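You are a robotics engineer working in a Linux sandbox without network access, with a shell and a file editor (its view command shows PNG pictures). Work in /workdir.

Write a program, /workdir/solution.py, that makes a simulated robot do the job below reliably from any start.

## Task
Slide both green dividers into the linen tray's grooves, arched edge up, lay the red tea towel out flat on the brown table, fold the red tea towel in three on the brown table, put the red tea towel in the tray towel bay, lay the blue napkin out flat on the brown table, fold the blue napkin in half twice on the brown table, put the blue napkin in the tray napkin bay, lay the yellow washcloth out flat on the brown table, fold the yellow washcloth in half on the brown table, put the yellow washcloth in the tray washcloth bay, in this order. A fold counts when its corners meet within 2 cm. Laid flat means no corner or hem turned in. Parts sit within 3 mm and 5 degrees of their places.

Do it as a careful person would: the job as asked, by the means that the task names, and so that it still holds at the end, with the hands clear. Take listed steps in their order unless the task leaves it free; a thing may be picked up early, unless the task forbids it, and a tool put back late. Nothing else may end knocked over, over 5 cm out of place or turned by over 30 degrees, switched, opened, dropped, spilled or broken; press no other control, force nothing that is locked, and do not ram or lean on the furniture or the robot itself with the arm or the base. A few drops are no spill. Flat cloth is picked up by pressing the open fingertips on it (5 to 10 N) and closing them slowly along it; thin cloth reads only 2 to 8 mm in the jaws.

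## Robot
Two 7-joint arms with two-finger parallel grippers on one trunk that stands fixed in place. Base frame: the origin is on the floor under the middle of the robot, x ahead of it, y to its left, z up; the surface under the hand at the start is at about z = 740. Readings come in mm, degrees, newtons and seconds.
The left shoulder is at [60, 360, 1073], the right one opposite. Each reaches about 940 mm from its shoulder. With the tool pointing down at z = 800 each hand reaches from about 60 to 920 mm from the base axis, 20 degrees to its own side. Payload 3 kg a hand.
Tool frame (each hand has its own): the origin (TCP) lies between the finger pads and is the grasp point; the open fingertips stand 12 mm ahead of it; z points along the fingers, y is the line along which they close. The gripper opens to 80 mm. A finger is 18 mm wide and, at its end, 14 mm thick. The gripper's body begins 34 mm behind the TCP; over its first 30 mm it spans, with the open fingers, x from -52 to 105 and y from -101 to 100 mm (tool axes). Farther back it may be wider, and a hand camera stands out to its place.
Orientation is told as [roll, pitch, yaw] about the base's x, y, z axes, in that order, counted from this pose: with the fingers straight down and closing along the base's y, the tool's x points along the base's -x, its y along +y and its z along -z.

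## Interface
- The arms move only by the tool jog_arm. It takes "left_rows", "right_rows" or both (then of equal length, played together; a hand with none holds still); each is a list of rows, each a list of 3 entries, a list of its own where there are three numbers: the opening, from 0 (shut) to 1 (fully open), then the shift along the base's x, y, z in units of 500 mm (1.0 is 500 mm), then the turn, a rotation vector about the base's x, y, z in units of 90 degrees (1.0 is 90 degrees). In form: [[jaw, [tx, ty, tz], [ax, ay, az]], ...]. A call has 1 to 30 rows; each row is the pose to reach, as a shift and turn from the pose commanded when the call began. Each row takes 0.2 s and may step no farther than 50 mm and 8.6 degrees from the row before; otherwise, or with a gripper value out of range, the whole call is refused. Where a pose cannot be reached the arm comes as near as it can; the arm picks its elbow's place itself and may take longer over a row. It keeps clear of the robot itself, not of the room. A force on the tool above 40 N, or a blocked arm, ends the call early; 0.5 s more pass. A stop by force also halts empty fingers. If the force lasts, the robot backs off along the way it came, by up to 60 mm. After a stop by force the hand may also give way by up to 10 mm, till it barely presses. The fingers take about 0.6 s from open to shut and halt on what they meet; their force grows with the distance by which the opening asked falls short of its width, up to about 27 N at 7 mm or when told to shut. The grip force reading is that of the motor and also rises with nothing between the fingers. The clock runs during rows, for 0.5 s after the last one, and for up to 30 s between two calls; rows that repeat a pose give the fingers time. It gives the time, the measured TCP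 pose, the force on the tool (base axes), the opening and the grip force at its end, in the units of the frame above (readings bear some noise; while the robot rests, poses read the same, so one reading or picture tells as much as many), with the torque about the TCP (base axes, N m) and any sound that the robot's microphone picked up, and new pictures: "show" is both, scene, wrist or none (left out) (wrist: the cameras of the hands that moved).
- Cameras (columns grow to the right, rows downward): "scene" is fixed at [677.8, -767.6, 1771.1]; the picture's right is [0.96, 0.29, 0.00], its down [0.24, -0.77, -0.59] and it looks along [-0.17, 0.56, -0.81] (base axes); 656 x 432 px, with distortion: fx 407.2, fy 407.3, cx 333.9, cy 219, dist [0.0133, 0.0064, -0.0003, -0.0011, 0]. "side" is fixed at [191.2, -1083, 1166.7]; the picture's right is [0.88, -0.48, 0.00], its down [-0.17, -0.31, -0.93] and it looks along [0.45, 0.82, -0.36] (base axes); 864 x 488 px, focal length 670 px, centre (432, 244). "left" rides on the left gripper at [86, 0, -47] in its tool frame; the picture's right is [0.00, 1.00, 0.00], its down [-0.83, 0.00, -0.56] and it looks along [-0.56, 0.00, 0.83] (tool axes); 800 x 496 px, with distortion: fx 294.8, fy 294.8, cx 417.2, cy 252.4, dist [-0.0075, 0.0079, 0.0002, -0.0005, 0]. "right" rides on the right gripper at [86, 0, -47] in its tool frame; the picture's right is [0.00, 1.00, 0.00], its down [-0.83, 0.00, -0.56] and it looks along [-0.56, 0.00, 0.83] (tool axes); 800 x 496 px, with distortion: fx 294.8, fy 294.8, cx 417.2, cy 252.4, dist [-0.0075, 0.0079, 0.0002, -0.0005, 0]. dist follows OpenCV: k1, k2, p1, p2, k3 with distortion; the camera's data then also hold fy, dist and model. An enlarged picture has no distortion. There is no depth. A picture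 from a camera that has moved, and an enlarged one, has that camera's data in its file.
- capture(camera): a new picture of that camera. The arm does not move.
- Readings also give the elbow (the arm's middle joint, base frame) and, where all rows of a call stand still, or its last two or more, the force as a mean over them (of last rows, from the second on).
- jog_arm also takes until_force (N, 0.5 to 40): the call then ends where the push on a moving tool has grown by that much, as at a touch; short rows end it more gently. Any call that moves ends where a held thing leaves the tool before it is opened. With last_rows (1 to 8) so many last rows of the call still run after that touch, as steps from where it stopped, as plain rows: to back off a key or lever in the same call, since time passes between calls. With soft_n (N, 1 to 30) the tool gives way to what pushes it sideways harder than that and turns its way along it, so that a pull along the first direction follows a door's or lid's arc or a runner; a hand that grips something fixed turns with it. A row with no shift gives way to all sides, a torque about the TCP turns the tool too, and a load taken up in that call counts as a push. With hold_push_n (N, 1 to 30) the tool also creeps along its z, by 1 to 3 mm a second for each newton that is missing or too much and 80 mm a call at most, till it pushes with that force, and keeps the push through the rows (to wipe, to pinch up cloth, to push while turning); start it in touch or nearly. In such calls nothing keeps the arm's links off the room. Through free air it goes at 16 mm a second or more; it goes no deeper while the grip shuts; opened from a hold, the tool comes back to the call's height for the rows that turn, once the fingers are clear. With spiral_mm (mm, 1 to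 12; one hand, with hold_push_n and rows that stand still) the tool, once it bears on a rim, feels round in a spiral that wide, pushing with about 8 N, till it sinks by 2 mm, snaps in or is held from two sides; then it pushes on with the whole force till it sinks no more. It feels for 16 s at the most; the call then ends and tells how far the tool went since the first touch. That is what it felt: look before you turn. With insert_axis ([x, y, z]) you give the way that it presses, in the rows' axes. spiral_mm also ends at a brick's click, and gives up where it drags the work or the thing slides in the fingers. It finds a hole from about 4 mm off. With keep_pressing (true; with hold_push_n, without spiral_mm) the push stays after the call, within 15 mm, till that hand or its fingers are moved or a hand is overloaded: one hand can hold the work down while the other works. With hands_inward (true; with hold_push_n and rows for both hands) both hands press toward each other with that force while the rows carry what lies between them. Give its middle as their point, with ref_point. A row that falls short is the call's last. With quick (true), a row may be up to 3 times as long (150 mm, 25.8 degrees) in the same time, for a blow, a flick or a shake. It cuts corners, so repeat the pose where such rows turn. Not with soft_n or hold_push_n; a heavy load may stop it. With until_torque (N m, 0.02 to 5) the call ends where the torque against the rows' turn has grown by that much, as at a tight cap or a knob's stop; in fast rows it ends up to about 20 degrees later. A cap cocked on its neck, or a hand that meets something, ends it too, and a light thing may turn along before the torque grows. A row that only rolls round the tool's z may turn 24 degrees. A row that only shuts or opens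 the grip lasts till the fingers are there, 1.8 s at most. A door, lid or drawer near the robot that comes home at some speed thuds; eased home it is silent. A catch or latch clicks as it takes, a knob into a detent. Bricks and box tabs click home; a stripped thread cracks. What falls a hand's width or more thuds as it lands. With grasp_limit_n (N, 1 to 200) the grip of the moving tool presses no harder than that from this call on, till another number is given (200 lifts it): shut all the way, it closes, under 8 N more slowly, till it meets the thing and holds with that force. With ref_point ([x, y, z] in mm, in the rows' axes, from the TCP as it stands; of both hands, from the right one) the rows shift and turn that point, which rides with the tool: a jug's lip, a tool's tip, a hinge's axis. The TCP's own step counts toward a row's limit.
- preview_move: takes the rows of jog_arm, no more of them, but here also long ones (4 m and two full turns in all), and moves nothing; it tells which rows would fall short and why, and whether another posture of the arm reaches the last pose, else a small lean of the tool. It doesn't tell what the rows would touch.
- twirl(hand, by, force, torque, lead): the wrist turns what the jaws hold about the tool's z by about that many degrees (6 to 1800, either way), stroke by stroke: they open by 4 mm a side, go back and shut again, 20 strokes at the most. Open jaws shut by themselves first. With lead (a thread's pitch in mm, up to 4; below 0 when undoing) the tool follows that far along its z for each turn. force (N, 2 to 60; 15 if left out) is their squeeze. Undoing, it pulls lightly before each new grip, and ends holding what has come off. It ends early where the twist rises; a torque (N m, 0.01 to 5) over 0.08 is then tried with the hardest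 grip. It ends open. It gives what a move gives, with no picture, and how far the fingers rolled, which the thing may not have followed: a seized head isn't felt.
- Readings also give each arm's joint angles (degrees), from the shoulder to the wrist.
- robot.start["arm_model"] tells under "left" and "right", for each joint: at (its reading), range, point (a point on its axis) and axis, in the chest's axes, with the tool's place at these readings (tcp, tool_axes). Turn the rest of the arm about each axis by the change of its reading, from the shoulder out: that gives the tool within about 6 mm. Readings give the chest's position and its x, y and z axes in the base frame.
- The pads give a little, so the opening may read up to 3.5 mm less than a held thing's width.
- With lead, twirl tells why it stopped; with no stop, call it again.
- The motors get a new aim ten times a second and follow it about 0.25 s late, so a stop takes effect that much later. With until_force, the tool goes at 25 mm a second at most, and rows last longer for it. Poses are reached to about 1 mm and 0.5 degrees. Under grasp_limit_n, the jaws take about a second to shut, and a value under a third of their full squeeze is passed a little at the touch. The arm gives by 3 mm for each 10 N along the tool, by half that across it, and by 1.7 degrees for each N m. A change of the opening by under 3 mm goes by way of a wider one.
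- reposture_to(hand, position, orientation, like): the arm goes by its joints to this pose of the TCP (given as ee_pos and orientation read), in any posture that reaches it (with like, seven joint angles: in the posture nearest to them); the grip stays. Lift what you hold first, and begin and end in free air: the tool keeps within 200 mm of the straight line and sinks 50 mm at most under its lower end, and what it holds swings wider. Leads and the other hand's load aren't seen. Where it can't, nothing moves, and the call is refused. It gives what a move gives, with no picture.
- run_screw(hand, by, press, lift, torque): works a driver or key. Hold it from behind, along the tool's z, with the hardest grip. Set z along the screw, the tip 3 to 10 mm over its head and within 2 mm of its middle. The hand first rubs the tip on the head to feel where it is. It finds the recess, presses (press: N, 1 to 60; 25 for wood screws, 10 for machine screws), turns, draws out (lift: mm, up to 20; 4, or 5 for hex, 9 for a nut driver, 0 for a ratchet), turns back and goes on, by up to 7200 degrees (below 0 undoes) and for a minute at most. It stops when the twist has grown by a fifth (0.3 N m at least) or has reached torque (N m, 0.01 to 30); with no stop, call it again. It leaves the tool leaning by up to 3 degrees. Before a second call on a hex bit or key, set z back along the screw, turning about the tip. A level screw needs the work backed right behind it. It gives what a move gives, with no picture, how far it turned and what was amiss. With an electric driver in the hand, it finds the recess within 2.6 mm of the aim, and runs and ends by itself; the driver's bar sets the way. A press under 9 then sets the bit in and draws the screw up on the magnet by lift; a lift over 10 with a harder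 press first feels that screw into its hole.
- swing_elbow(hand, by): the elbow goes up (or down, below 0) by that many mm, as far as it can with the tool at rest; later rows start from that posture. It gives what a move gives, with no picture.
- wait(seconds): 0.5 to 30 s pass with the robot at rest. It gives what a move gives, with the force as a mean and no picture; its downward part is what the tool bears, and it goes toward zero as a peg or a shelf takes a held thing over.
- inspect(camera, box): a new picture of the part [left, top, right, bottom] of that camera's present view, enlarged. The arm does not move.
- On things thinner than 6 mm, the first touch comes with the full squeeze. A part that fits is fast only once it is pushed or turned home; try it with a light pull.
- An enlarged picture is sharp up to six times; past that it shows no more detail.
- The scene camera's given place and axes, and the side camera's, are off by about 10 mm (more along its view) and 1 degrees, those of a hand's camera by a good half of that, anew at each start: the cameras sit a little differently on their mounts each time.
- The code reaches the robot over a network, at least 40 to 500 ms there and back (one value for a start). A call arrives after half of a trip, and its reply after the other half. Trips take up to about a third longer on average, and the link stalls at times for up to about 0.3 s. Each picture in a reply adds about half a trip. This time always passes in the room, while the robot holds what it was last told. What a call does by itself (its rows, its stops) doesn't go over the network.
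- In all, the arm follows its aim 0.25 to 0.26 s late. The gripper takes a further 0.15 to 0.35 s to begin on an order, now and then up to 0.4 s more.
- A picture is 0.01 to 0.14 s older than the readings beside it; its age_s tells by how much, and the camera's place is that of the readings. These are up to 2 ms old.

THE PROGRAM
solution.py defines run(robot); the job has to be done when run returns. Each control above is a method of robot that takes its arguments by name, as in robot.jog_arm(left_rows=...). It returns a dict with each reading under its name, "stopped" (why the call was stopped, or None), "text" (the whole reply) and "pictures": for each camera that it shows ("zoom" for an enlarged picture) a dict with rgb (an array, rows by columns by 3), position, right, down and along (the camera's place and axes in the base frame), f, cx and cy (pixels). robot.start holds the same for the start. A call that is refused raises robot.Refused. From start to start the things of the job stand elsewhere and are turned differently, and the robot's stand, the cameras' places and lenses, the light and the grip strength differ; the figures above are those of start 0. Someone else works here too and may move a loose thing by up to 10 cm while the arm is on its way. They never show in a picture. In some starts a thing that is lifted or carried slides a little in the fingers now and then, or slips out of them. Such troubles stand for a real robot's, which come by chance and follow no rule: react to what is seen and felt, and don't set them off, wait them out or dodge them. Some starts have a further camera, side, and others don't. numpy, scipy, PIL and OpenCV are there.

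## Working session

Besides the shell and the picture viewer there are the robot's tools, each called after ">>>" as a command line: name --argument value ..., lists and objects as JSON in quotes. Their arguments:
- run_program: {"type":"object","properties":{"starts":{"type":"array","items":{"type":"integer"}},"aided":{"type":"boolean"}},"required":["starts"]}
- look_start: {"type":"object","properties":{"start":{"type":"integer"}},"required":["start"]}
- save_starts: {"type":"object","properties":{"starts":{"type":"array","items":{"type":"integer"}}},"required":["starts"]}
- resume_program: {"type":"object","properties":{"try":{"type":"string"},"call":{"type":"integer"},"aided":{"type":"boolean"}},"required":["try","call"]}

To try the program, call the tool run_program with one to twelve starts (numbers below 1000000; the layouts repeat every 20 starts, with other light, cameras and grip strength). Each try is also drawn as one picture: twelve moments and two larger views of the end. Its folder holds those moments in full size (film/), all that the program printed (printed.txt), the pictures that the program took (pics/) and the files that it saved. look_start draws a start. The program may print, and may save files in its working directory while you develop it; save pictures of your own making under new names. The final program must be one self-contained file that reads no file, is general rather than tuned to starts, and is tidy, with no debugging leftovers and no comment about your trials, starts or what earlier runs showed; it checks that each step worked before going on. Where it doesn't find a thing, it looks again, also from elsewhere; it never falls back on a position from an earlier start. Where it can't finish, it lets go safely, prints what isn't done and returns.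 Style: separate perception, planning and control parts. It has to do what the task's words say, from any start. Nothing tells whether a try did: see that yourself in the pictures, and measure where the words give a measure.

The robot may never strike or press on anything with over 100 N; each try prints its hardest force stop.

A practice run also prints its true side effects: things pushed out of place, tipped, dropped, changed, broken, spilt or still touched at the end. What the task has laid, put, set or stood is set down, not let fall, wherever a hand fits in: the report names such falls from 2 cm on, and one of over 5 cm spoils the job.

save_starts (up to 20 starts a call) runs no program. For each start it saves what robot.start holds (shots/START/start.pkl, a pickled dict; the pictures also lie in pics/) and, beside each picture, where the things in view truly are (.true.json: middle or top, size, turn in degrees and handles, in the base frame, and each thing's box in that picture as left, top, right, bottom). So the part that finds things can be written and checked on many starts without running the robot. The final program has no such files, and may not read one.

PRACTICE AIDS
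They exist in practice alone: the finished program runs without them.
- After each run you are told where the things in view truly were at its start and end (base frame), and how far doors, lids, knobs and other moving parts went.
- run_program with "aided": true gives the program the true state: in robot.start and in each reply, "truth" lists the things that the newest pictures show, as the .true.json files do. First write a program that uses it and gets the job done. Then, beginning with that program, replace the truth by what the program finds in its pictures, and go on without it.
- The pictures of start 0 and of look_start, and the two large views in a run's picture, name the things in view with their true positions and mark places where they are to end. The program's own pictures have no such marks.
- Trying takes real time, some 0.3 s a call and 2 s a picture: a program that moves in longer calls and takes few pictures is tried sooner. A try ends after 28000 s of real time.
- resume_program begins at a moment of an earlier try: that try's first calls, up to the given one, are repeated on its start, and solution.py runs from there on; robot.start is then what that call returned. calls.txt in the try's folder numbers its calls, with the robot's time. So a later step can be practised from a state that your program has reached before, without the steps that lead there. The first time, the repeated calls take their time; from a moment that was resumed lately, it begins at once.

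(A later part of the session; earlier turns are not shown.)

```bash
cd /workdir; for s in 0 5 7 10 11 17 9 15 16 19 4 6; do echo "== $s"; grep -a -E "NOTE|FOLD|pinch|bay|BAY|Error|Unfin|stop" runs/034_start$s/log.txt | cut -c1-170 | tail -24; done; ls runs/034_start0 runs/034_start9
```

```text
== 0
[12] shut_on<pinch t=29.6  l:[443.1,334.8,764.0][-0.2,7.7,-89.9] F[ 0.  -0.3  0.2] w40.2 g0.0 J[9,19,-8,154,-33,9,-56] E[239,343,1346]
[22] shut_on<pinch t=56.8  l:[786.7,371.2,762.5][-0.3,-0.1,-32.5] F[-0.5  0.5  0.1] w39.6 g0.1 J[-2,56,2,79,-2,45,-33] E[365,367,1179]
[33] shut_on<pinch t=92.8  l:[721.7,115.6,769.5][-0.3,0.0,-89.7] F[-0.7  1.3  8.9] w40.0 g1.1 J[18,52,2,86,-2,43,-68] E[344,265,1205]
[45] shut_on<pinch t=121.4  l:[385.1,235.6,763.3][0.1,-15.9,-128.7] F[-0.1 -0.4  0.3] w39.9 g0.0 J[16,17,6,155,48,19,-154] E[219,305,1351] r:[457.4,-60.5,761.8][-0.1,-0.1
[61] shut_on<pinch t=170.4  l:[500.3,302.2,761.5][0.0,-0.1,-60.1] F[0.4 0.4 0.2] w40.2 g0.1 J[7,24,0,146,0,11,-52] E[262,332,1329] r:[606.4,91.2,761.9][0.0,0.1,169.8] F[ 
NOTE FLAT blue 293 277 290 294 c5 b12 B298x296 t=205
[75] shut_on<pinch t=217.5  l:[609.5,226.0,762.6][-0.1,0.2,174.8] F[ 0.1 -0.4 -0.3] w39.9 g0.0 J[14,34,0,122,0,24,-171] E[298,303,1288] r:[352.1,252.0,763.3][0.1,0.1,-5.2
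NOTE FOLD blue 2 145 295 146 297 c4 b7 B304x149
[102] shut_on<pinch t=300.7  l:[558.6,198.1,766.3][0.0,-12.0,-93.5] F[0.7 0.4 0.4] w39.8 g0.1 J[-1,31,17,132,11,17,-91] E[293,341,1307] r:[553.0,74.9,765.3][-0.2,-11.9,86
NOTE lay_in hang [1.8, 2.0]
NOTE FOLD blue 4 False 194 157 148 160 c35 b39 B159x195 t=331
[116] shut_on<pinch t=341.2  r:[570.2,155.8,762.5][2.0,0.0,87.0] F[-0.5  0.9  0.1] w54.1 g0.0 J[44,56,1,78,1,47,-43] E[279,-143,1180]
NOTE lay_in open [39.8]
[126] view_tray<look_in_bay t=369.8  r:[663.1,-478.5,999.6][-0.4,32.3,-0.1] F[ 0.6 -0.4 -0.3] w80.2 g0.0 J[-9,38,0,72,-5,102,-9] E[315,-403,1273]
[127] inspect view_tray<look_in_bay
NOTE BAY blue 165 128 175 217 c22 b17 B201x178 [ 625.7 -478.4] 0.0
   TRUTH bay blue {'centre': [643.0, -461.0, 753.0], 'corners': [[564.0, -381.0, 749.0], [568.0, -565.0, 749.0], [694.0, -534.0, 756.0], [759.0, -370.0, 753.0]], 'top_z':
== 5
[12] shut_on<pinch t=30.2  l:[440.8,333.1,764.2][-0.2,8.0,-89.9] F[-0.4  0.   0.9] w40.0 g0.1 J[9,19,-8,154,-34,10,-54] E[240,345,1345]
[22] shut_on<pinch t=59.1  l:[788.0,370.7,764.6][0.0,0.1,-32.4] F[-0.7 -0.6 -0.5] w39.6 g0.1 J[-1,56,0,78,0,46,-33] E[370,365,1182]
[33] shut_on<pinch t=94.1  l:[722.6,115.8,769.3][-0.2,0.1,-89.7] F[-0.9  1.4  9.7] w39.9 g0.8 J[19,52,2,86,-2,43,-68] E[344,263,1203]
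[45] shut_on<pinch t=122.6  l:[457.7,202.3,762.8][-0.1,3.8,-75.4] F[-0.4  0.5  0. ] w39.7 g0.0 J[22,22,-1,147,-12,14,-43] E[242,290,1336] r:[471.0,-40.1,762.0][0.0,0.1,15
[60] shut_on<pinch t=165.4  l:[469.8,238.5,762.6][0.0,0.2,-36.6] F[-0.4 -0.4  0. ] w39.9 g0.1 J[14,22,2,148,-4,10,-17] E[249,311,1336] r:[669.6,87.4,764.5][-0.1,0.1,143.1
NOTE FLAT blue 288 293 288 289 c4 b4 B300x294 t=198
[74] shut_on<pinch t=210.4  l:[622.8,227.7,760.8][0.0,0.1,177.3] F[-0.4  0.3 -0.6] w40.0 g0.1 J[14,36,0,119,0,25,-170] E[303,299,1278] r:[358.9,237.6,762.1][0.1,-0.1,-3.1
NOTE FOLD blue 2 147 297 145 295 c3 b3 B301x149
[101] shut_on<pinch t=294.1  l:[555.5,201.4,766.1][-0.3,-11.9,-91.8] F[-0.3 -0.4  0.5] w40.0 g0.0 J[3,30,14,132,17,17,-94] E[286,329,1306] r:[552.0,66.0,764.1][0.2,-12.2,
NOTE lay_in hang [2.4, 2.2]
NOTE FOLD blue 4 True 149 158 147 149 c6 b5 B157x151 t=326
[115] shut_on<pinch t=336.0  r:[577.2,161.8,763.5][2.3,0.0,93.4] F[-0.3 -0.1  0. ] w53.7 g0.1 J[43,58,3,74,-1,50,-48] E[288,-141,1171]
NOTE lay_in open [31.5]
[124] view_tray<look_in_bay t=364.9  r:[663.7,-480.5,999.8][-0.1,32.1,0.3] F[-0.4  1.   0.1] w80.0 g0.1 J[-9,38,0,72,-5,102,-9] E[312,-400,1271]
[125] inspect view_tray<look_in_bay
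NOTE BAY blue 145 140 143 149 c3 b4 B149x147 [ 626.1 -480.9] 0.1
   TRUTH bay blue {'centre': [631.0, -477.0, 751.0], 'corners': [[558.0, -409.0, 749.0], [561.0, -553.0, 758.0], [701.0, -555.0, 753.0], [709.0, -408.0, 758.0]], 'top_z':
== 7
[12] shut_on<pinch t=30.6  l:[439.8,332.8,765.1][-0.4,16.1,-90.0] F[-0.9  0.2  0.2] w40.1 g0.1 J[8,19,-5,151,-51,19,-37] E[236,342,1345]
[22] shut_on<pinch t=57.7  l:[788.0,369.6,760.6][-0.1,0.1,-33.5] F[-0.5 -0.3  0.3] w39.6 g0.1 J[-1,57,1,78,-1,46,-34] E[365,368,1182]
[33] shut_on<pinch t=92.8  l:[721.4,117.4,769.5][-0.2,-0.2,-89.9] F[-2.2  0.4  8.8] w39.9 g1.3 J[18,51,2,86,-2,42,-69] E[340,261,1206]
[45] shut_on<pinch t=118.9  l:[439.4,293.8,763.3][0.0,4.0,-21.0] F[0.1 0.9 0.4] w39.2 g0.0 J[9,19,0,154,-5,12,-7] E[239,331,1348] r:[340.2,-12.8,762.7][0.1,0.1,130.0] F[-
NOTE re0.2/1.7
[47] shut_on<pinch t=133.4  l:[438.2,294.4,760.4][-0.8,4.2,-20.9] F[-0.2 -0.8 -0.3] w39.9 g0.0 J[7,19,2,154,-4,11,-8] E[241,335,1345]
[62] shut_on<pinch t=172.8  l:[446.6,236.5,762.3][-0.1,0.1,-55.9] F[-0.6  0.4  0.3] w39.6 g0.1 J[15,21,2,152,-5,7,-35] E[240,308,1342] r:[599.6,12.4,762.4][-0.2,-0.3,124.
NOTE FLAT blue 296 280 280 290 c8 b10 B303x294 t=211
[76] shut_on<pinch t=222.7  l:[624.0,237.8,762.9][-0.1,0.1,179.3] F[-0.4 -0.3 -0.7] w40.0 g0.1 J[12,36,0,119,0,25,-168] E[307,308,1283] r:[367.4,239.3,762.1][0.2,0.0,-0.4
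NOTE FOLD blue 2 145 300 143 295 c6 b5 B304x148
[103] shut_on<pinch t=300.9  l:[555.0,210.4,763.6][-0.1,-11.7,-92.1] F[-0.1  0.2  0. ] w39.8 g0.1 J[3,30,12,132,19,17,-96] E[287,330,1306] r:[549.6,74.1,764.8][-0.1,-12.0
NOTE lay_in hang [2.4, 3.4]
NOTE FOLD blue 4 True 154 153 146 148 c6 b7 B154x155 t=330
[117] shut_on<pinch t=340.1  r:[579.5,167.4,763.5][2.0,-0.1,94.3] F[ 1.3 -0.3 -0.7] w53.5 g0.0 J[43,59,3,72,-1,50,-49] E[288,-141,1164]
NOTE lay_in open [39.7]
[128] view_tray<look_in_bay t=368.6  r:[663.9,-478.3,1000.2][-0.2,32.0,0.0] F[-0.7  0.4  0.8] w79.6 g0.1 J[-9,38,-1,72,-5,102,-9] E[314,-401,1270]
[129] inspect view_tray<look_in_bay
NOTE BAY blue 149 142 143 150 c6 b4 B149x149 [ 626.3 -478.3] 0.0
   TRUTH bay blue {'centre': [622.0, -458.0, 752.0], 'corners': [[551.0, -384.0, 749.0], [558.0, -532.0, 749.0], [699.0, -530.0, 753.0], [702.0, -384.0, 750.0]], 'top_z':
== 10
[12] shut_on<pinch t=31.7  l:[442.0,335.4,764.6][-0.4,8.1,-90.1] F[ 0.3 -0.5  1. ] w39.6 g0.1 J[9,19,-8,154,-34,10,-55] E[237,343,1344]
[22] shut_on<pinch t=55.6  l:[788.1,370.7,761.2][0.0,-0.3,-33.2] F[ 0.   0.  -0.9] w39.8 g0.2 J[-2,56,2,79,-2,45,-33] E[369,368,1181]
[33] shut_on<pinch t=92.1  l:[723.6,117.1,769.3][-0.4,-0.1,-89.7] F[-2.6  1.1  9.6] w40.3 g0.8 J[18,52,2,86,-2,43,-69] E[342,265,1205]
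[45] shut_on<pinch t=119.5  l:[433.0,296.2,764.6][0.2,3.9,-17.6] F[-0.7  0.1 -0.4] w39.8 g0.0 J[9,18,0,155,-4,11,-4] E[233,333,1345] r:[371.2,35.2,762.1][0.1,-0.2,120.7] 
NOTE re0.1/1.4
[47] shut_on<pinch t=128.4  l:[432.1,295.8,759.4][-0.9,4.5,-17.5] F[-0.3 -0.3 -0.2] w40.2 g0.0 J[7,19,2,154,-3,11,-6] E[241,337,1347]
[62] shut_on<pinch t=169.2  l:[420.6,339.5,763.7][-0.2,16.2,-87.1] F[-0.1 -0.7  0.9] w39.7 g0.1 J[3,17,-2,153,-56,19,-30] E[235,351,1350] r:[431.7,72.5,761.2][0.0,-0.1,92
NOTE FLAT blue 295 290 291 291 c9 b10 B293x304 t=202
[76] shut_on<pinch t=213.8  l:[626.4,238.8,762.3][0.2,-0.2,178.0] F[-0.8 -0.9  0.6] w40.2 g0.0 J[11,36,1,119,-1,26,-170] E[306,311,1283] r:[363.1,247.9,762.3][-0.1,0.0,-1
NOTE FOLD blue 2 147 295 146 296 c7 b6 B302x149
[103] shut_on<pinch t=290.4  l:[551.7,211.5,766.1][-0.1,-12.0,-89.9] F[-0.4 -0.3 -0.6] w39.6 g0.0 J[0,30,15,134,16,15,-92] E[285,335,1307] r:[551.9,77.5,763.7][0.2,-12.1,
NOTE lay_in hang [3.2, 2.6]
NOTE FOLD blue 4 True 149 152 148 148 c5 b6 B155x150 t=323
[117] shut_on<pinch t=332.3  r:[571.8,163.6,764.5][2.1,-0.3,92.0] F[-1.  -0.3 -0.3] w53.8 g0.0 J[44,58,2,75,0,49,-47] E[284,-143,1175]
NOTE lay_in open [39.4]
[125] view_tray<look_in_bay t=359.0  r:[663.1,-478.7,999.8][0.2,31.9,0.0] F[-0.3 -0.7 -0.8] w79.8 g0.0 J[-9,38,-1,72,-5,102,-9] E[314,-401,1272]
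[126] inspect view_tray<look_in_bay
NOTE BAY blue 145 139 139 146 c5 b7 B145x148 [ 625.8 -479.5] -0.1
   TRUTH bay blue {'centre': [620.0, -467.0, 751.0], 'corners': [[548.0, -396.0, 749.0], [552.0, -539.0, 751.0], [691.0, -539.0, 748.0], [695.0, -393.0, 751.0]], 'top_z':
== 11
[12] shut_on<pinch t=30.2  l:[439.7,334.5,765.2][0.1,7.8,-89.9] F[-0.2 -0.1  1. ] w40.0 g0.0 J[10,18,-9,154,-35,9,-54] E[237,343,1346]
[22] shut_on<pinch t=55.3  l:[788.5,373.2,763.1][-0.1,0.1,-32.7] F[0.8 0.3 0.4] w39.8 g0.0 J[-2,56,2,78,-2,46,-33] E[369,370,1182]
[33] shut_on<pinch t=90.3  l:[723.2,117.7,769.4][-0.3,0.2,-90.0] F[-2.   1.9 10.2] w40.3 g1.1 J[18,52,2,86,-2,43,-69] E[342,259,1204]
[45] shut_on<pinch t=120.4  l:[417.5,289.4,763.5][0.1,-8.1,-136.6] F[-0.4 -0.5  0.2] w39.8 g0.1 J[6,17,7,156,23,12,-147] E[229,331,1350] r:[333.0,75.1,763.0][0.0,0.1,68.4
[60] shut_on<pinch t=162.7  l:[415.9,406.6,762.2][-0.2,-8.3,-102.3] F[ 0.7 -1.4 -0.7] w39.7 g0.1 J[-3,18,0,156,41,12,-146] E[233,370,1351] r:[356.4,138.5,762.5][0.1,0.1,7
[74] shut_on<pinch t=199.2  l:[359.1,118.0,762.3][0.0,4.0,-3.6] F[-0.2 -0.2 -0.2] w40.0 g0.1 J[37,19,3,154,8,10,28] E[202,248,1346] r:[627.9,102.5,762.9][-0.1,-0.4,176.5]
NOTE FLAT blue 286 292 298 277 c5 b6 B292x299 t=236
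[87] shut_on<pinch t=247.7  l:[643.7,233.9,762.4][-0.1,0.2,176.0] F[ 0.8  0.8 -0.5] w40.0 g0.1 J[12,38,0,115,0,27,-172] E[313,302,1270] r:[384.5,253.5,762.9][-0.2,0.1,-4.
NOTE FOLD blue 2 145 292 149 299 c4 b4 B300x149
[114] shut_on<pinch t=322.9  l:[558.0,205.1,764.2][0.2,-11.8,-90.5] F[ 0.2 -0.5 -0.1] w40.0 g0.0 J[0,31,15,132,14,16,-91] E[293,336,1305] r:[556.5,71.8,764.4][-0.2,-12.0,
NOTE lay_in hang [2.9, 3.1]
NOTE FOLD blue 4 True 147 147 149 150 c5 b4 B154x152 t=351
[128] shut_on<pinch t=360.4  r:[573.3,167.3,762.5][1.8,0.1,89.2] F[ 0.6 -0.2  0. ] w54.1 g0.0 J[45,58,1,74,0,49,-44] E[282,-139,1166]
NOTE lay_in open [39.6]
[137] view_tray<look_in_bay t=387.8  r:[664.9,-478.2,999.9][0.0,32.0,0.1] F[-0.1 -0.2  0.8] w79.8 g0.1 J[-9,38,0,71,-5,102,-9] E[316,-402,1269]
[138] inspect view_tray<look_in_bay
NOTE BAY blue 143 134 142 153 c12 b10 B152x146 [ 626.9 -478.7] 0.0
   TRUTH bay blue {'centre': [619.0, -472.0, 752.0], 'corners': [[549.0, -402.0, 749.0], [556.0, -542.0, 751.0], [694.0, -543.0, 749.0], [696.0, -397.0, 751.0]], 'top_z':
== 17
[12] shut_on<pinch t=32.5  l:[441.8,333.4,764.2][-0.2,16.0,-90.1] F[-0.1 -0.5  0.6] w39.9 g0.1 J[9,19,-6,151,-51,18,-37] E[241,338,1343]
[22] shut_on<pinch t=62.0  l:[787.0,371.5,760.7][0.0,0.0,-33.6] F[ 0.5  0.5 -0.1] w39.9 g0.1 J[-1,56,1,78,-1,45,-34] E[369,367,1181]
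[33] shut_on<pinch t=99.3  l:[721.6,118.6,770.0][-0.3,-0.3,-90.3] F[-1.7  0.9  8.5] w40.0 g0.7 J[18,51,2,87,-2,42,-69] E[341,265,1206]
[45] shut_on<pinch t=129.6  l:[421.6,294.0,762.6][0.1,3.9,13.9] F[-0.1  0.4  0.8] w40.1 g0.0 J[8,18,2,157,6,9,19] E[231,329,1350] r:[536.9,-11.0,762.4][-0.2,-0.1,45.1] F[
[60] shut_on<pinch t=176.9  l:[448.8,250.9,762.3][0.2,4.0,-58.2] F[-0.4  0.4  0.2] w40.2 g0.1 J[16,20,-2,151,-11,12,-32] E[242,309,1341] r:[576.0,48.5,763.0][0.0,-0.1,121
NOTE FLAT blue 287 287 292 293 c5 b6 B297x295 t=213
[74] shut_on<pinch t=225.3  l:[621.6,233.8,762.8][-0.2,0.1,179.0] F[-0.3  0.4  0.4] w39.9 g0.1 J[12,35,0,120,-1,25,-167] E[305,306,1285] r:[359.3,238.4,760.8][0.2,0.2,-1.
NOTE FOLD blue 2 144 297 147 296 c2 b2 B301x150
[101] shut_on<pinch t=312.0  l:[554.5,208.7,764.3][-0.1,-12.2,-90.4] F[ 0.  -0.4  0.2] w40.1 g0.0 J[0,30,15,133,16,16,-92] E[287,337,1306] r:[554.5,74.7,764.7][-0.3,-12.0
NOTE lay_in hang [2.3, 2.3]
NOTE FOLD blue 4 True 146 151 147 146 c5 b5 B152x150 t=345
[115] shut_on<pinch t=355.5  r:[573.6,164.8,763.5][2.0,-0.1,90.5] F[-1.   0.2  0.2] w54.5 g0.0 J[44,58,2,74,0,49,-46] E[281,-142,1170]
NOTE lay_in open [32.0]
[124] view_tray<look_in_bay t=391.0  r:[662.8,-479.1,1000.0][-0.1,32.3,0.3] F[-0.5 -0.2  0.2] w79.9 g0.0 J[-9,38,-1,72,-5,102,-9] E[316,-401,1275]
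[125] inspect view_tray<look_in_bay
NOTE BAY blue 145 140 141 146 c3 b4 B146x146 [ 625.8 -479.1] 0.1
   TRUTH bay blue {'centre': [631.0, -474.0, 751.0], 'corners': [[556.0, -541.0, 759.0], [697.0, -555.0, 750.0], [711.0, -407.0, 749.0], [565.0, -398.0, 756.0]], 'top_z':
== 9
[72] shut_on<pinch t=145.0  l:[674.9,349.1,762.6][0.1,-0.2,-89.8] F[ 0.  -0.2 -0.2] w39.9 g0.0 J[1,40,0,111,0,29,-89] E[325,354,1266]
[82] shut_on<pinch t=170.4  l:[519.1,351.7,763.4][-0.2,0.1,-64.4] F[-1.   0.2  0.5] w40.1 g0.1 J[1,24,0,143,0,13,-64] E[265,356,1327]
[93] shut_on<pinch t=211.7  l:[721.5,119.2,770.1][-0.2,0.0,-90.0] F[-1.   1.   6.7] w39.9 g0.6 J[18,51,2,87,-2,42,-69] E[342,260,1206]
[105] shut_on<pinch t=243.3  l:[555.4,107.5,762.8][0.3,0.0,-141.2] F[ 0.6 -0.2 -0.1] w40.0 g0.1 J[26,33,1,124,-1,22,-113] E[278,251,1293] r:[383.2,-34.5,762.1][-0.1,0.0,3
[120] shut_on<pinch t=288.7  l:[766.3,256.6,764.2][-0.2,-0.1,-92.1] F[-0.1 -0.1 -0.3] w40.1 g0.1 J[7,54,2,83,-2,43,-83] E[360,324,1192] r:[758.2,35.5,762.8][0.1,-4.0,87.8
[134] shut_on<pinch t=334.0  l:[423.6,283.2,764.6][-0.1,16.0,-95.9] F[0.  0.3 0. ] w39.9 g0.1 J[14,18,-4,152,-54,19,-33] E[230,320,1349] r:[403.1,58.5,761.7][-0.1,0.0,84.
NOTE FLAT red 254 409 257 411 c10 b9 B416x259 t=367
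[147] shut_on<pinch t=376.3  l:[492.6,255.4,762.8][0.0,0.0,-89.8] F[ 0.6 -0.1  0. ] w39.8 g0.0 J[11,23,2,145,-4,11,-73] E[259,320,1330] r:[493.0,27.2,763.6][0.0,0.0,90.2]
NOTE far 261 135 261 137 c3 b4 B143x267
[162] shut_on<pinch t=427.4  l:[482.5,262.0,764.8][1.9,0.2,-90.5] F[-0.1 -0.9 -0.2] w53.5 g0.0 J[12,22,0,148,-5,8,-73] E[255,319,1333] r:[483.3,20.4,763.6][-2.2,0.0,89.8]
NOTE lay_in leg [3.0, 5.0]
NOTE lay_in leg [3.0, 5.0]
NOTE lay_in leg [3.0, 5.0]
NOTE lay_in open [40.4, 39.9]
[174] view_tray<look_in_bay t=471.8  r:[469.7,-479.5,1000.3][0.0,31.9,-0.4] F[-0.2  0.4  0.2] w80.0 g0.0 J[-1,3,-13,123,-6,85,-11] E[157,-377,1382]
[175] inspect view_tray<look_in_bay
NOTE BAY red 258 137 259 134 c6 b4 B139x264 [ 624.8 -479.7] 0.1
   TRUTH bay red {'centre': [433.0, -479.0, 751.0], 'corners': [[359.0, -353.0, 755.0], [369.0, -609.0, 749.0], [509.0, -605.0, 749.0], [489.0, -346.0, 753.0]], 'top_z': 
== 15
[72] shut_on<pinch t=148.6  l:[675.9,347.1,762.7][-0.1,0.1,-90.0] F[-0.3  0.8  0.4] w40.1 g0.0 J[1,40,0,110,-1,30,-88] E[326,358,1263]
[82] shut_on<pinch t=175.7  l:[517.8,355.7,765.1][0.0,0.0,-63.3] F[-0.3  0.8  0.9] w40.1 g0.0 J[1,24,0,143,0,13,-63] E[264,357,1323]
[93] shut_on<pinch t=213.2  l:[722.7,116.7,770.0][-0.1,-0.1,-90.1] F[-0.8  1.   7.9] w40.1 g0.8 J[18,52,2,86,-2,42,-69] E[341,261,1202]
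[105] shut_on<pinch t=244.9  l:[426.7,336.7,763.8][-0.1,4.2,1.6] F[-0.2  0.4  0.6] w40.3 g0.0 J[2,17,2,157,0,10,5] E[232,352,1349] r:[439.2,-14.2,762.7][-0.1,0.0,5.3] F[-
[120] shut_on<pinch t=292.6  l:[355.9,291.3,765.6][-0.3,15.9,-52.7] F[0. 0. 0.] w39.8 g0.1 J[12,13,0,161,-30,21,-11] E[213,327,1363] r:[572.3,3.8,764.0][-0.3,0.2,127.2] F
[135] shut_on<pinch t=337.0  l:[350.9,18.5,763.0][0.1,0.1,-4.9] F[-0.6  0.6  0.1] w39.5 g0.2 J[50,24,0,145,0,12,44] E[190,206,1327] r:[580.4,-7.3,764.6][-0.4,-0.1,174.8] 
NOTE FLAT red 255 410 253 414 c5 b4 B418x259 t=375
[149] shut_on<pinch t=384.7  l:[480.9,239.1,763.0][0.0,0.0,-87.6] F[-0.1  0.5  0.5] w39.7 g0.0 J[15,23,1,147,-2,11,-70] E[252,308,1332] r:[488.7,7.7,764.5][0.1,0.0,92.2] 
NOTE far 257 134 259 135 c1 b2 B139x264
[164] shut_on<pinch t=439.2  l:[486.1,257.2,766.0][2.3,-0.2,-90.9] F[ 0.4 -0.1  0.6] w53.6 g0.1 J[11,22,1,148,-6,7,-72] E[253,320,1334] r:[482.0,16.4,764.4][-2.3,-0.3,89.
NOTE lay_in leg [12.6, 3.5]
NOTE lay_in leg [12.6, 3.5]
NOTE lay_in leg [12.6, 3.5]
NOTE lay_in open [35.8, 35.6]
[175] view_tray<look_in_bay t=481.9  r:[469.6,-481.3,1000.3][-0.1,32.0,0.0] F[-0.4 -1.3 -0.3] w79.7 g0.1 J[-15,3,1,123,-7,85,-11] E[159,-386,1386]
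[176] inspect view_tray<look_in_bay
NOTE BAY red 254 138 239 127 c10 b10 B143x255 [ 626.  -480.2] 0.1
   TRUTH bay red {'centre': [438.0, -488.0, 756.0], 'corners': [[359.0, -601.0, 770.0], [500.0, -608.0, 750.0], [498.0, -377.0, 751.0], [370.0, -351.0, 760.0]], 'top_z': 
== 16
[69] shut_on<pinch t=145.3  l:[674.8,347.7,763.6][0.1,-0.3,-90.1] F[0.5 1.1 0.1] w39.7 g0.0 J[1,40,0,111,0,30,-89] E[324,358,1262]
[79] shut_on<pinch t=174.5  l:[519.6,351.9,763.2][0.0,0.1,-64.9] F[-0.8  0.5  0.4] w40.0 g0.0 J[1,24,0,143,0,13,-64] E[266,354,1327]
[90] shut_on<pinch t=211.1  l:[722.8,117.4,769.5][-0.4,0.0,-89.9] F[-1.7  1.8  9.1] w39.9 g0.4 J[18,52,2,86,-2,43,-68] E[340,265,1204]
[102] shut_on<pinch t=243.0  l:[419.6,340.5,763.9][0.0,4.0,-10.2] F[-0.3 -0.1  0. ] w39.9 g0.0 J[4,17,-1,158,-2,9,-5] E[231,348,1351] r:[394.5,-7.8,764.8][0.1,0.1,170.1] 
[117] shut_on<pinch t=285.6  l:[330.3,250.0,762.8][-0.2,16.2,-44.2] F[-0.2 -0.2  0.3] w39.9 g0.0 J[20,13,2,162,-18,21,-5] E[202,308,1362] r:[597.9,-16.4,763.6][-0.1,0.4,1
[132] shut_on<pinch t=330.2  l:[365.5,-11.3,762.9][0.0,0.0,0.4] F[0.3 0.1 0.1] w40.2 g0.0 J[51,26,0,139,1,15,50] E[192,192,1320] r:[595.4,-11.0,762.8][-0.3,0.2,179.9] F[ 
NOTE FLAT red 254 411 254 404 c6 b7 B415x258 t=367
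[145] shut_on<pinch t=376.7  l:[493.3,243.6,761.8][-0.2,0.2,-88.9] F[ 0.2 -0.4  0.2] w39.9 g0.2 J[13,24,1,144,-3,12,-72] E[257,310,1328] r:[496.3,16.1,762.3][0.0,0.1,90.9
NOTE far 258 138 257 139 c4 b6 B143x263
[160] shut_on<pinch t=429.5  l:[479.4,248.9,764.0][2.8,0.1,-89.8] F[1.1 0.6 0.1] w41.5 g0.0 J[14,22,0,149,-6,6,-70] E[251,311,1333] r:[477.3,8.2,764.9][-3.0,0.0,89.8] F[-
NOTE lay_in leg [3.9, 3.4]
NOTE lay_in leg [3.9, 3.4]
NOTE lay_in leg [3.9, 3.4]
NOTE lay_in open [39.3, 39.8]
[171] view_tray<look_in_bay t=477.6  r:[469.5,-482.1,999.7][0.3,32.4,0.5] F[-0.1  0.2  0.1] w79.7 g0.0 J[-13,4,0,123,-7,85,-11] E[159,-382,1382]
[172] inspect view_tray<look_in_bay
NOTE BAY red 253 131 255 137 c3 b8 B137x264 [ 619.  -481.1] 0.1
   TRUTH bay red {'centre': [427.0, -481.0, 751.0], 'corners': [[358.0, -354.0, 749.0], [363.0, -605.0, 773.0], [488.0, -611.0, 764.0], [489.0, -352.0, 749.0]], 'top_z': 
== 19
[161] shut_on<pinch t=299.9  l:[672.3,347.5,759.6][0.1,0.0,-90.1] F[0.  0.5 0.6] w39.8 g0.0 J[1,40,0,111,0,29,-89] E[324,356,1259]
[171] shut_on<pinch t=327.0  l:[518.1,355.0,764.0][-0.2,0.3,-64.8] F[-0.1 -0.4  1. ] w40.1 g0.0 J[2,24,-1,143,0,13,-64] E[264,357,1330]
[182] shut_on<pinch t=361.9  l:[723.7,116.6,770.1][-0.3,0.1,-90.1] F[-2.3  2.3  6.6] w40.0 g0.5 J[19,52,2,86,-2,43,-69] E[342,260,1203]
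    o=L.flatten(c,shake=False); L.make_fold(c,o,c.folds[0]); o=H.look(c); log('NOTE far',desc(o))
    if arms.reading['t']>LIMIT+(0 if c is N else 70): raise Unfinished('time')
<run_path>.Unfinished: time
== 4
[12] shut_on<pinch t=34.5  l:[394.1,409.3,764.3][0.2,-15.7,-90.0] F[-1.2  0.4 -0.2] w40.0 g0.0 J[-10,16,4,157,59,17,-154] E[224,382,1356]
[22] shut_on<pinch t=61.0  l:[622.9,395.7,762.1][0.1,0.1,-89.9] F[-0.2 -0.8  1.1] w39.7 g0.1 J[-5,34,1,122,-2,24,-92] E[305,382,1289]
[33] shut_on<pinch t=94.6  l:[772.5,109.6,767.3][0.2,-0.1,-105.5] F[-0.4  0.1  0.6] w39.9 g0.1 J[18,61,2,68,-2,51,-85] E[359,261,1153]
NOTE re0.0/6.0
[35] shut_on<pinch t=103.2  l:[773.5,110.0,762.6][-6.3,-0.2,-105.7] F[ 0.4 -0.9  0.7] w39.9 g0.1 J[18,68,3,55,-2,64,-86] E[364,257,1116]
[46] shut_on<pinch t=135.4  l:[341.4,301.5,767.3][0.0,15.9,23.0] F[0.3 0.2 0.5] w40.0 g0.1 J[11,12,2,164,27,20,9] E[198,334,1364]
NOTE re0.0/4.6
[48] shut_on<pinch t=143.9  l:[340.8,301.8,762.5][-2.8,16.2,21.8] F[-0.5 -0.2 -0.3] w40.0 g0.0 J[8,13,4,164,34,19,1] E[206,330,1365]
[61] shut_on<pinch t=180.0  l:[318.4,146.0,765.7][0.1,8.0,-75.8] F[-0.2 -0.4 -0.1] w40.0 g0.1 J[36,15,1,160,-25,13,-14] E[189,266,1359] r:[366.9,-68.9,765.7][0.1,0.0,129.
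NOTE re0.0/6.1
[63] shut_on<pinch t=194.0  l:[313.1,146.9,763.4][5.0,8.0,-75.0] F[0.3 0.3 0.7] w40.0 g0.0 J[44,15,-8,160,-42,10,3] E[187,254,1355]
[78] shut_on<pinch t=241.3  l:[673.8,176.9,763.2][-0.1,-0.4,-156.5] F[-0.2  0.3 -0.3] w40.0 g0.1 J[14,43,3,104,-3,33,-138] E[326,291,1249] r:[465.5,88.3,764.3][0.0,-0.3,2
NOTE FLAT yellow 248 263 259 271 c9 b12 B274x262 t=279
NOTE far 251 263 257 271 c7 b11 B275x262
== 6
[12] shut_on<pinch t=30.6  l:[445.7,354.3,764.9][0.4,15.9,-89.8] F[0.1 0.  0.5] w39.8 g0.0 J[7,19,-7,151,-54,17,-37] E[238,349,1344]
[22] shut_on<pinch t=53.9  l:[675.9,347.1,763.4][0.0,0.0,-90.0] F[-0.6 -0.1  0.6] w39.7 g0.0 J[1,40,0,110,0,30,-88] E[328,355,1262]
[33] shut_on<pinch t=77.6  l:[687.3,220.4,767.2][-0.1,-0.3,22.5] F[-0.2 -0.6  4.1] w40.3 g0.1 J[13,43,0,104,0,33,35] E[328,299,1250]
NOTE re0.1/8.3
[35] shut_on<pinch t=90.1  l:[683.8,222.4,763.8][-6.8,0.4,22.7] F[0.5 0.8 0.5] w39.9 g0.0 J[7,42,5,108,6,27,28] E[327,319,1253]
[48] shut_on<pinch t=128.2  l:[425.4,254.3,765.2][0.0,4.2,-43.2] F[-0.6 -0.1 -0.8] w39.9 g0.0 J[16,18,-1,155,-9,11,-19] E[231,314,1348] r:[508.7,41.5,765.3][0.0,-0.1,111.
NOTE FLAT yellow 270 257 267 261 c5 b5 B261x273 t=159
[62] shut_on<pinch t=167.6  l:[478.7,329.2,766.9][-0.2,7.9,-81.2] F[0.1 0.  0.1] w40.2 g0.1 J[10,21,-7,148,-22,14,-56] E[251,335,1340] r:[515.3,90.4,765.9][0.2,0.1,99.0] 
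NOTE far 271 129 275 133 c3 b4 B135x278
[76] shut_on<pinch t=207.1  r:[412.5,102.2,768.5][0.1,0.1,3.3] F[0.4 0.4 0.4] w64.1 g0.1 J[50,35,2,119,-2,26,51] E[216,-167,1283]
NOTE lay_in leg [8.3]
NOTE lay_in leg [8.3]
NOTE lay_in leg [8.3]
NOTE lay_in open [40.2]
[85] view_tray<look_in_bay t=241.8  r:[779.9,-477.5,999.9][0.3,32.2,-179.6] F[ 0.7 -0.3 -0.7] w79.9 g0.2 J[-10,24,1,107,15,17,-202] E[264,-390,1325]
[86] inspect view_tray<look_in_bay
NOTE BAY yellow 266 138 265 123 c9 b7 B141x275 [ 624.8 -481. ] 0.3
   TRUTH bay yellow {'centre': [822.0, -482.0, 755.0], 'corners': [[754.0, -348.0, 752.0], [760.0, -613.0, 751.0], [897.0, -605.0, 767.0], [878.0, -348.0, 754.0]], 'top_z
runs/034_start0:
b127b.jpg
bay127b.pkl
c130_bay_r.jpg
c130_bay_r.pkl
calls.txt
f090_setA_r.jpg
f091_setB_r.jpg
f102_pre_r.jpg
f103_shut_l.jpg
f103_shut_r.jpg
f105_drahang_l.jpg
f105_drahang_r.jpg
f122_bacopen_r.jpg
film
film.png
log.txt
o010r.jpg
o020b.jpg
o031y.jpg
o041b.jpg
o057b.jpg
o072b.jpg
o086b.jpg
o099b.jpg
o113b.jpg
p010.pkl
p020.pkl
p031.pkl
p041.pkl
p057.pkl
p072.pkl
p086.pkl
p099.pkl
p113.pkl
pics
printed.txt
solution.py

runs/034_start9:
b175r.jpg
bay175r.pkl
calls.txt
f161_table_l.jpg
f161_table_r.jpg
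f165_layleg_l.jpg
f165_layleg_r.jpg
f166_layleg_l.jpg
f166_layleg_r.jpg
f167_layleg_l.jpg
f167_layleg_r.jpg
f168_bacopen_l.jpg
f168_bacopen_r.jpg
f171_after_l.jpg
f171_after_r.jpg
film
film.png
log.txt
o070b.jpg
o080r.jpg
o091y.jpg
o101r.jpg
o116r.jpg
o130r.jpg
o144r.jpg
o159r.jpg
p070.pkl
p080.pkl
p091.pkl
p101.pkl
p116.pkl
p130.pkl
p144.pkl
p159.pkl
pics
printed.txt
solution.py
```

```bash
cd /workdir; cat src/f_cloth_plan.py
```

```text
# ======================================================================================
# Planning: where to pinch a cloth
# ======================================================================================

# A pinch: where the inner pad stands on the cloth, and the way from the hem into the cloth.
Pinch = namedtuple("Pinch", "at inward")
# A way to open a cloth; for each pinch, the belief that it takes one of the cloth's corners.
Move = namedtuple("Move", "score kind pinches beliefs")
# What the last move left: where the pinched spots were let go, with those beliefs.
Laid = namedtuple("Laid", "kind spots beliefs")
BITE = HEM_NIP.bite
HEM = [415, -1.13]


def diagonal(cloth):
    return math.hypot(cloth.length, cloth.width)


def coverage(outline, cloth):
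    return outline.area / (cloth.length * cloth.width)


def footing(outline, pinch):
    """The share of the inner fingertip that would stand on the cloth."""
    grid = np.array(list(itertools.product((1, 6, 11), (-7, -3, 0, 3, 7))))
    return outline.covers(pinch.at + grid @ np.array([pinch.inward, left_of(pinch.inward)])).mean()


def tip_pinch(outline, tip, deeper=0):
    """A pinch that closes along the middle line of a tip."""
    for bite in BITE + deeper + np.arange(2, 50, 4):
        pinch = Pinch(tip.at + bite * tip.inward, tip.inward)
        if footing(outline, pinch) > 0.9:
            break
    return pinch


def hem_pinch(outline, tip, sense, along, start=11, deeper=0):
    """A pinch across a hem that leaves a tip counter-clockwise (1) or clockwise (-1)."""
    for run, slant in sorted(itertools.product(range(start, start + 50, 4), (0, 25, 50)),
                             key=lambda option: option[0] + option[1] / 2):
        inward = toward(heading(along) + sense * (90 - slant))
        border = outline.points[(tip.index + sense * run) % len(outline.points)]
        pinch = Pinch(border + (BITE + deeper) * inward, inward)
        if footing(outline, pinch) > 0.85:
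            break
    return pinch


def end_pinches(outline, a, b, deeper=0):
    """Pinches at both ends of the hem that runs counter-clockwise from one tip to another."""
    along = unit(b.at - a.at)
    return hem_pinch(outline, a, 1, along, deeper=deeper), hem_pinch(outline, b, -1, -along, deeper=deeper)


def middle_pinch(outline, a, b, deeper):
    """A pinch across the border, halfway between two neighbouring corners."""
    arc, inward = outline.arc(a.index, b.index), left_of(unit(b.at - a.at))
    middle = arc[abs((arc - (a.at + b.at) / 2) @ left_of(inward)) < 12]
    return Pinch(middle.mean(0) + (BITE + deeper) * inward, inward)


def line_pinches(outline, frame, fold, insets):
    """Pinches across a fold's line, so far in from its two ends."""
    before, a, b, after = frame.corners
    first, last = a + fold.share * (before - a), b + fold.share * (after - b)
    along, offsets = unit(last - first), outline.points - first
    runs = offsets[abs(cross2(along, offsets)) < LINE_NIP.bite + 12] @ along
    far = runs > size(last - first) / 2
    return [Pinch(first + run * along + LINE_NIP.bite * left_of(along), left_of(along))
            for run in (np.median(runs[~far]) + insets[0], np.median(runs[far]) - insets[1])]


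def heap_pinch(outline, inward, allowed=True):
    """A pinch near the middle of a heap, with both fingers on it if there is room."""
    depth = ndimage.distance_transform_edt(outline.mask) * allowed
    spots = outline.plan.xy[depth >= min(25, depth.max())]
    return Pinch(spots[np.argmin(np.linalg.norm(spots - outline.centre, axis=1))] + 15 * inward, inward)


def hunches(outline, laid):
    """For each tip, the belief that it is a corner which comes from how the cloth was laid down."""
    beliefs = np.zeros(len(outline.tips))
    if laid and outline.tips:
        places = np.array([tip.at for tip in outline.tips])
        gaps = np.linalg.norm(places[:, None] - laid.spots, axis=2)
        # What hung lowest is a corner, and lies farthest from where the hands let go.
        hung = gaps[:, 0] if laid.kind == "trail" else -places[:, 0]
        beliefs[np.argmax(hung)] = 0.55
        for spot, belief, gap in zip(laid.spots, laid.beliefs, gaps.T):
            outermost = np.where(gap < 75, (places - spot) @ unit(spot - outline.centre), -99)
            if gap.min() < 75:
                beliefs[np.argmax(outermost)] = 0.8 * belief
    return beliefs


def hem_moves(outline, cloth, laid, deeper):
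    """Spreads by two tips that one of the cloth's own hems seems to join."""
    nearly_flat = coverage(outline, cloth) > 0.8
    for (a, hunch_a), (b, hunch_b) in itertools.permutations(zip(outline.tips, hunches(outline, laid)), 2):
        arc, span, way = outline.arc(a.index, b.index), size(b.at - a.at), unit(b.at - a.at)
        if not 170 < span < 1.06 * cloth.length or len(arc) > 1.5 * span:
            continue
        beliefs = (max(a.trueness * bell(1 - a.arms[1] @ way, 0.1), hunch_a),
                   max(b.trueness * bell(1 + b.arms[0] @ way, 0.1), hunch_b))
        straight = bell(np.quantile(abs(cross2(way, arc - a.at)), 0.75), 0.05 * span)
        sharp = min(1.0, (180 - max(a.angle, b.angle)) / 70)
        whole = max(bell(span / side - 0.99, 0.07) for side in (cloth.length, cloth.width))
        score = straight * sharp * (0.25 + 0.75 * max(beliefs)) * (0.3 + 0.3 * min(beliefs) + 0.4 * whole)
        if span > 1.15 * cloth.width:
            score *= 0 if nearly_flat else 0.6
        if laid and len(laid.spots) == 2 and all(min(size(tip.at - spot) for spot in laid.spots) < 75 for tip in (a, b)):
            score *= 0.7 if nearly_flat else 0
        handy = 1 - abs(way[0]) * (0.2 + np.clip(a.at[1] - 150, 0, 200) / 800)
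        yield Move(score * handy, "hem", end_pinches(outline, a, b, deeper), beliefs)


def straight_run(outline, tip, sense):
    """How far the border keeps its direction from a tip on."""
    points = outline.points[(tip.index + sense * np.arange(160)) % len(outline.points)]
    return int(np.argmax(np.r_[abs(cross2(tip.arms[sense > 0], points - tip.at)) > 10, True]))


def slant_moves(outline, cloth, laid, deeper):
    """A spread by both ends of a drawn-out cloth; a square's off its diagonal, to part its corners."""
    if not laid or laid.kind != "trail" or len(outline.tips) < 2:
        return
    ends = max(itertools.combinations(zip(outline.tips, hunches(outline, laid)), 2),
               key=lambda pair: size(pair[0][0].at - pair[1][0].at))
    (a, hunch_a), (b, hunch_b) = sorted(ends, key=lambda end: -end[0].angle if end[0].angle < 105 else 0)[::-1]
    if size(a.at - b.at) < 0.68 * diagonal(cloth):
        return
    second, belief = tip_pinch(outline, b, deeper), max(b.trueness, hunch_b)
    if cloth.length == cloth.width:
        sense = max((-1, 1), key=lambda s: straight_run(outline, b, s) * abs(cross2(unit(a.at - b.at), b.arms[s > 0])))
        start = int(np.clip(straight_run(outline, b, sense) - 20, 55, 110))
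        second, belief = hem_pinch(outline, b, sense, b.arms[sense > 0], start, deeper), 0
    yield Move(0.33, "slant", (tip_pinch(outline, a, deeper), second), (max(a.trueness, hunch_a), belief))


def trail_moves(outline, cloth, laid, deeper):
    """Draws by one tip, best a corner that stands far out."""
    for tip, hunch in zip(outline.tips, hunches(outline, laid)):
        belief = max(tip.trueness, hunch)
        score = 0.08 + 0.07 * belief + 0.04 * size(tip.at - outline.centre) / 200
        yield Move(score / (3 if coverage(outline, cloth) > 0.8 else 1), "trail",
                   (tip_pinch(outline, tip, deeper),), (belief,))


def heap_move(outline):
    return Move(0.02, "trail", (heap_pinch(outline, vec(1, 0)),), (0,))


def opening_moves(outline, cloth, laid, tried, deeper):
    """All ways to open a cloth further, the best first; what was tried on a like shape counts less."""
    def worth(move):
        middle = np.mean([pinch.at for pinch in move.pinches], axis=0)
        return move.score * 0.5 ** sum(
            kind == move.kind and size(spot - middle) < 35 and abs(area / outline.area - 1) < 0.12
            for kind, spot, area in tried)

    moves = [move for kind in (hem_moves, slant_moves, trail_moves) for move in kind(outline, cloth, laid, deeper)
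             if move.score > 0.01 and all(footing(outline, pinch) > 0.6 for pinch in move.pinches)]
    return sorted([*moves, heap_move(outline)], key=worth, reverse=True)


# ======================================================================================
# Planning: the hands' poses and paths for cloth
# ======================================================================================

# A hand's way to make a pinch: its yaw, its axes while it carries and its pose while it shuts.
Grip = namedtuple("Grip", "pinch yaw axes pose")


def tip_pose(xy, z, axes):
    """The tool pose that has the fingertips at this place."""
    return Pose(lifted(xy, z) - FINGERTIP * axes[:, 2], axes)


def tipped(way, angle):
    """The turn that leans a gripper's body toward a level direction."""
    return turn(lifted(left_of(way), 0), angle)


def leaning(hand, pose, most=50):
    """The pose with the fingers slanted from or toward the shoulder as far as reach demands."""
    axis = np.cross(lifted(pose.at - SHOULDER[hand], 0), UP) * np.sign(stretch(hand, pose) - ARM_LENGTH / 2)
    for angle in range(0, most + 1, 2):
        leant = Pose(pose.at, turn(axis, angle) @ pose.axes)
        if not cramped(hand, leant) and reach_margin(hand, leant) > 15:
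            break
    return leant


def plan_grip(hand, pinch, z, outward=None, splay=0):
    """How a hand can make a pinch at height z, its camera and its splay outward if given; or None."""
    options = []
    for yaw, lean in itertools.product(heading(pinch.inward) + vec(90, -90), (0, 4, -4, 8, -8, 16, -16)):
        side = 0 if outward is None else toward(yaw) @ outward
        axes = tipped(toward(yaw) * np.sign(side), splay) @ tool(yaw) if splay else tool(yaw)
        leant = turn(lifted(pinch.inward, 0), lean) @ axes
        pose = tip_pose(pinch.at, z + 7 * size(leant[:2, 2]), leant)
        if feasible(hand, pose) and reach_margin(hand, pose) > 14 and size(leant[:2, 2]) < 0.3 and (
                not splay or pose.axes[:2, 2] @ outward < -0.13):
            options.append((abs(lean) / 8 + abs(twist(hand, pose)) / 200 + 4 * side, Grip(pinch, yaw, axes, pose)))
    return min(options, key=lambda option: option[0])[1] if options else None


def plan_single(pinch, z):
    """The grip of the hand that reaches a pinch better, by that hand's name; or None."""
    grips = {hand: plan_grip(hand, pinch, z) for hand in HANDS}
    hand = max(filter(grips.get, HANDS), key=lambda hand: reach_margin(hand, grips[hand].pose), default=None)
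    return hand and {hand: grips[hand]}


def body_extent(yaw, way):
    """How far an upright gripper's body reaches from its fingers in this direction."""
    ahead = toward(yaw) @ way
    return max(52 * ahead, -105 * ahead) + 101 * abs(cross2(toward(yaw), way))


def plan_pairs(pinches, z):
    """The ways to share two pinches between the hands, those that need the least swing first."""
    options = []
    for left, right in (pinches, pinches[::-1]):
        way, span = unit(left.at - right.at), size(left.at - right.at)
        if left.at[1] > 290 and 9 < heading(way) < 53 and span < 330:
            continue  # The right hand would crowd the left elbow out against the wall.
        splay = 12 * (span < 150)
        grips = {"left": plan_grip("left", left, z, way, splay), "right": plan_grip("right", right, z, -way, splay)}
        if way[1] > -0.25 and all(grips.values()) and span + 2 * splay > 20 + (
                body_extent(grips["left"].yaw, -way) + body_extent(grips["right"].yaw, way)):
            options.append((-way[1], grips))
    return [grips for _, grips in sorted(options, key=lambda option: option[0])]


def middle_of(grips):
    return np.mean([grip.pinch.at for grip in grips.values()], axis=0)


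def carried(grips, middle, z, swing=0.0, wider=0.0):
    """The hands' poses with the middle of their pinches at a place, swung about it and pulled wider.

    Hands that stand close together gain room near the robot by slanting alike, not each its own way.
    """
    rotation = turn(UP, swing)
    arms = {hand: rotation[:2, :2] @ (grip.pinch.at - middle_of(grips)) for hand, grip in grips.items()}
    close = 0 < max(map(size, arms.values())) < 80
    for slant in range(0, 34 if close else 1, 3):
        poses = {hand: tip_pose(middle + arm + unit(arm) * wider / 2, z, tipped(vec(1, 0), slant) @ rotation @ grips[hand].axes)
                 for hand, arm in arms.items()}
        if not any(cramped(hand, pose) for hand, pose in poses.items()):
            break
    return {hand: leaning(hand, pose) for hand, pose in poses.items()}


def pair_steps(grips, middle, z, span, bearing=90.0):
    """Both hands' poses with their line, right to left, at this bearing."""
    swing = bearing - heading(grips["left"].pinch.at - grips["right"].pinch.at)
    return {hand: leaning(hand, tip_pose(middle + sign * span / 2 * toward(bearing), z, tool(grips[hand].yaw + swing)))
            for hand, sign in zip(HANDS, (1, -1))}


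def in_step(*stages):
    """Paths for the hands from a list of poses that they are to pass together."""
    return {hand: [stage[hand] for stage in stages] for hand in stages[0]}


def drawing_path(edge, hang, level, end):
    """Places along x, with heights, that draw hanging cloth over the table's edge and on to an end.

    The fingertips first sink to a level beside the table, so that the hem trails and can't turn under.
    """
    beside = max(edge - 50, 212)
    return [(beside, hang + 30), (beside, level), (edge + 35, level),
            (min(edge + 10 + level, end - 20), 28), (end - 20, 28)]


def touch_down(hang, start, end, low):
    """Runs, with heights, that set a hanging cloth down, its end first, and draw it out flat."""
    return [(start, hang + 20), (start, hang + 6), (start + 35, hang - 18), (end - min(30, hang / 4), 28), (end, low)]


def doubling_path(hem, hang, held):
    """Places along x, with heights, that take the held end of a drawn-out cloth back onto its hem."""
    arm = (hang - held) / 2
    return [(hem + held + arm * (1 + ahead), arm * height) for ahead, height in
            ((0.62, 0.6), (0.3, 0.88), (0, 1.02), (-0.33, 0.94), (-0.67, 0.72), (-0.96, 0.36), (HEM[1], 0.09))]


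def fold_route(scene, fold, frame):
    """Places and heights for the middle of the fingertips that lay a cloth down folded."""
    held, extent = LINE_NIP.bite, frame.sides[1::2].mean()
    hang, beside = max(fold.share, 1 - fold.share) * extent - held, scene.rest_y + 50 + frame.sides[2] / 2
    start, hem = scene.near_x + 100, max(scene.near_x + 45, HEM[0] if fold.layers == 3 else 330)
    if fold.way[1]:
        end = scene.wall_y - 435
        return [(vec(scene.near_x + 255, y), height) for y, height in touch_down(hang, end - 1.3 * hang - 40, end, 9)]
    if fold.layers == 2:
        return [(vec(x, 0), height)
                for x, height in (*drawing_path(scene.near_x, hang, hang - 42, hem + hang), (hem + hang, 11))]
    if fold.layers == 3:
        path = [*drawing_path(scene.near_x, hang, extent - hang - 2 * held + 15, hem + hang - 8), (hem + hang - 8, 16),
                *doubling_path(hem, hang, held)]
    else:
        path, beside = touch_down(hang, start, start + 1.3 * hang + 10, 10), max(beside, 150)
    return [(vec(x, beside), height) for x, height in path]


def swing_to(grips, way):
    """The least turn that makes the pinched side of a hanging cloth lead along a way."""
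    swing = (heading(-way) - heading(sum(grip.pinch.inward for grip in grips.values())) + 180) % 360 - 180
    return swing if abs(swing) < 135 else swing - math.copysign(180, swing)


def towing_leg(start, ahead, gate, way):
    """Places, heights and swings that tow a stack, its tail on the table, round to a gate and a way."""
    tow = 72
    tail, goal = start - tow * ahead, gate - tow * way
    curve = BPoly(np.array([[tail], [tail + 125 * ahead], [goal - 270 * way], [goal]]), (0, 1))
    return [(start, 22, 0), *((curve(share) + tow * unit(curve(share, 1)), 26 + 36 * share,
                               heading(curve(share, 1)) - heading(ahead)) for share in np.linspace(0.06, 1, 16))]


def stow_route(tray, cloth, grips, depth, held):
    """The legs that take a pinched stack into its bay, as places, heights and swings; and their last way.

    Its end is drawn over the bay's wall, so that it trails and can't turn under. A small, limp stack
    would hang from one hand in pleats, and is towed there instead.
    """
    start, inward = middle_of(grips), unit(sum(grip.pinch.inward for grip in grips.values()))
    axis, wall, rim = (tray.across, -150, TRAY_RIM - TRAY_FLOOR) if cloth.lead[1] else (tray.along, -92, DIVIDER_HEIGHT)
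    bay, way = tray.bay(CLOTHS.index(cloth)), axis * np.sign(axis @ cloth.lead)
    hang = depth - held
    end, clear = hang - depth / 2 + 3, DIVIDER_HEIGHT + hang + 50

    def in_bay(*path):
        return [(bay + run * way, TRAY_FLOOR + height, swing_to(grips, way)) for run, height in path]

    if cloth is NAPKIN:
        return [towing_leg(start, -inward, bay + (wall - 55) * way, way),
                in_bay((wall + 25, rim + 17), (wall + 95, 26), (end, 14))], way
    lift = [(start + run * inward, height, 0) for run, height in
            ((0, 24), (0.3 * hang, 0.7 * hang), (0.6 * hang, hang + 10), (0.6 * hang, TRAY_FLOOR + clear))]
    return [lift, in_bay((wall - 25, clear)),
            in_bay((wall - 25, rim + hang - 22), (wall + 35, rim + hang - 40), (end - 22, 42), (end, 15))], way


def closing_steps(nip, width):
    """For each row of a pinch from this width on, the opening that the tool is placed for and the one asked."""
    widths = [*np.arange(width, 7, -max(5, width / 9)), 0]
    return [*((after, asked) for before, after in zip(widths, widths[1:]) for asked in (before, after)), (0, 0)]


def shifted(grip, by):
    return grip._replace(pinch=Pinch(grip.pinch.at + by, grip.pinch.inward),
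                         pose=Pose(grip.pose.at + lifted(by, 0), grip.pose.axes))


def closing_pose(grip, nip, opening):
    """The tool's pose when the fingers have shut to this opening."""
    inward, opening = lifted(grip.pinch.inward, 0), max(opening, 3)
    slant = tipped(-grip.pinch.inward, math.degrees(math.asin(nip.step / (max(opening, 18) + 14))))
    pad = grip.pose.at + FINGERTIP * grip.pose.axes[:, 2] - inward * nip.drift * (nip.opening - opening)
    return tip_pose(pad - inward * opening / 2, pad[2] - (slant @ inward)[2] * opening / 2, slant @ grip.pose.axes)
```

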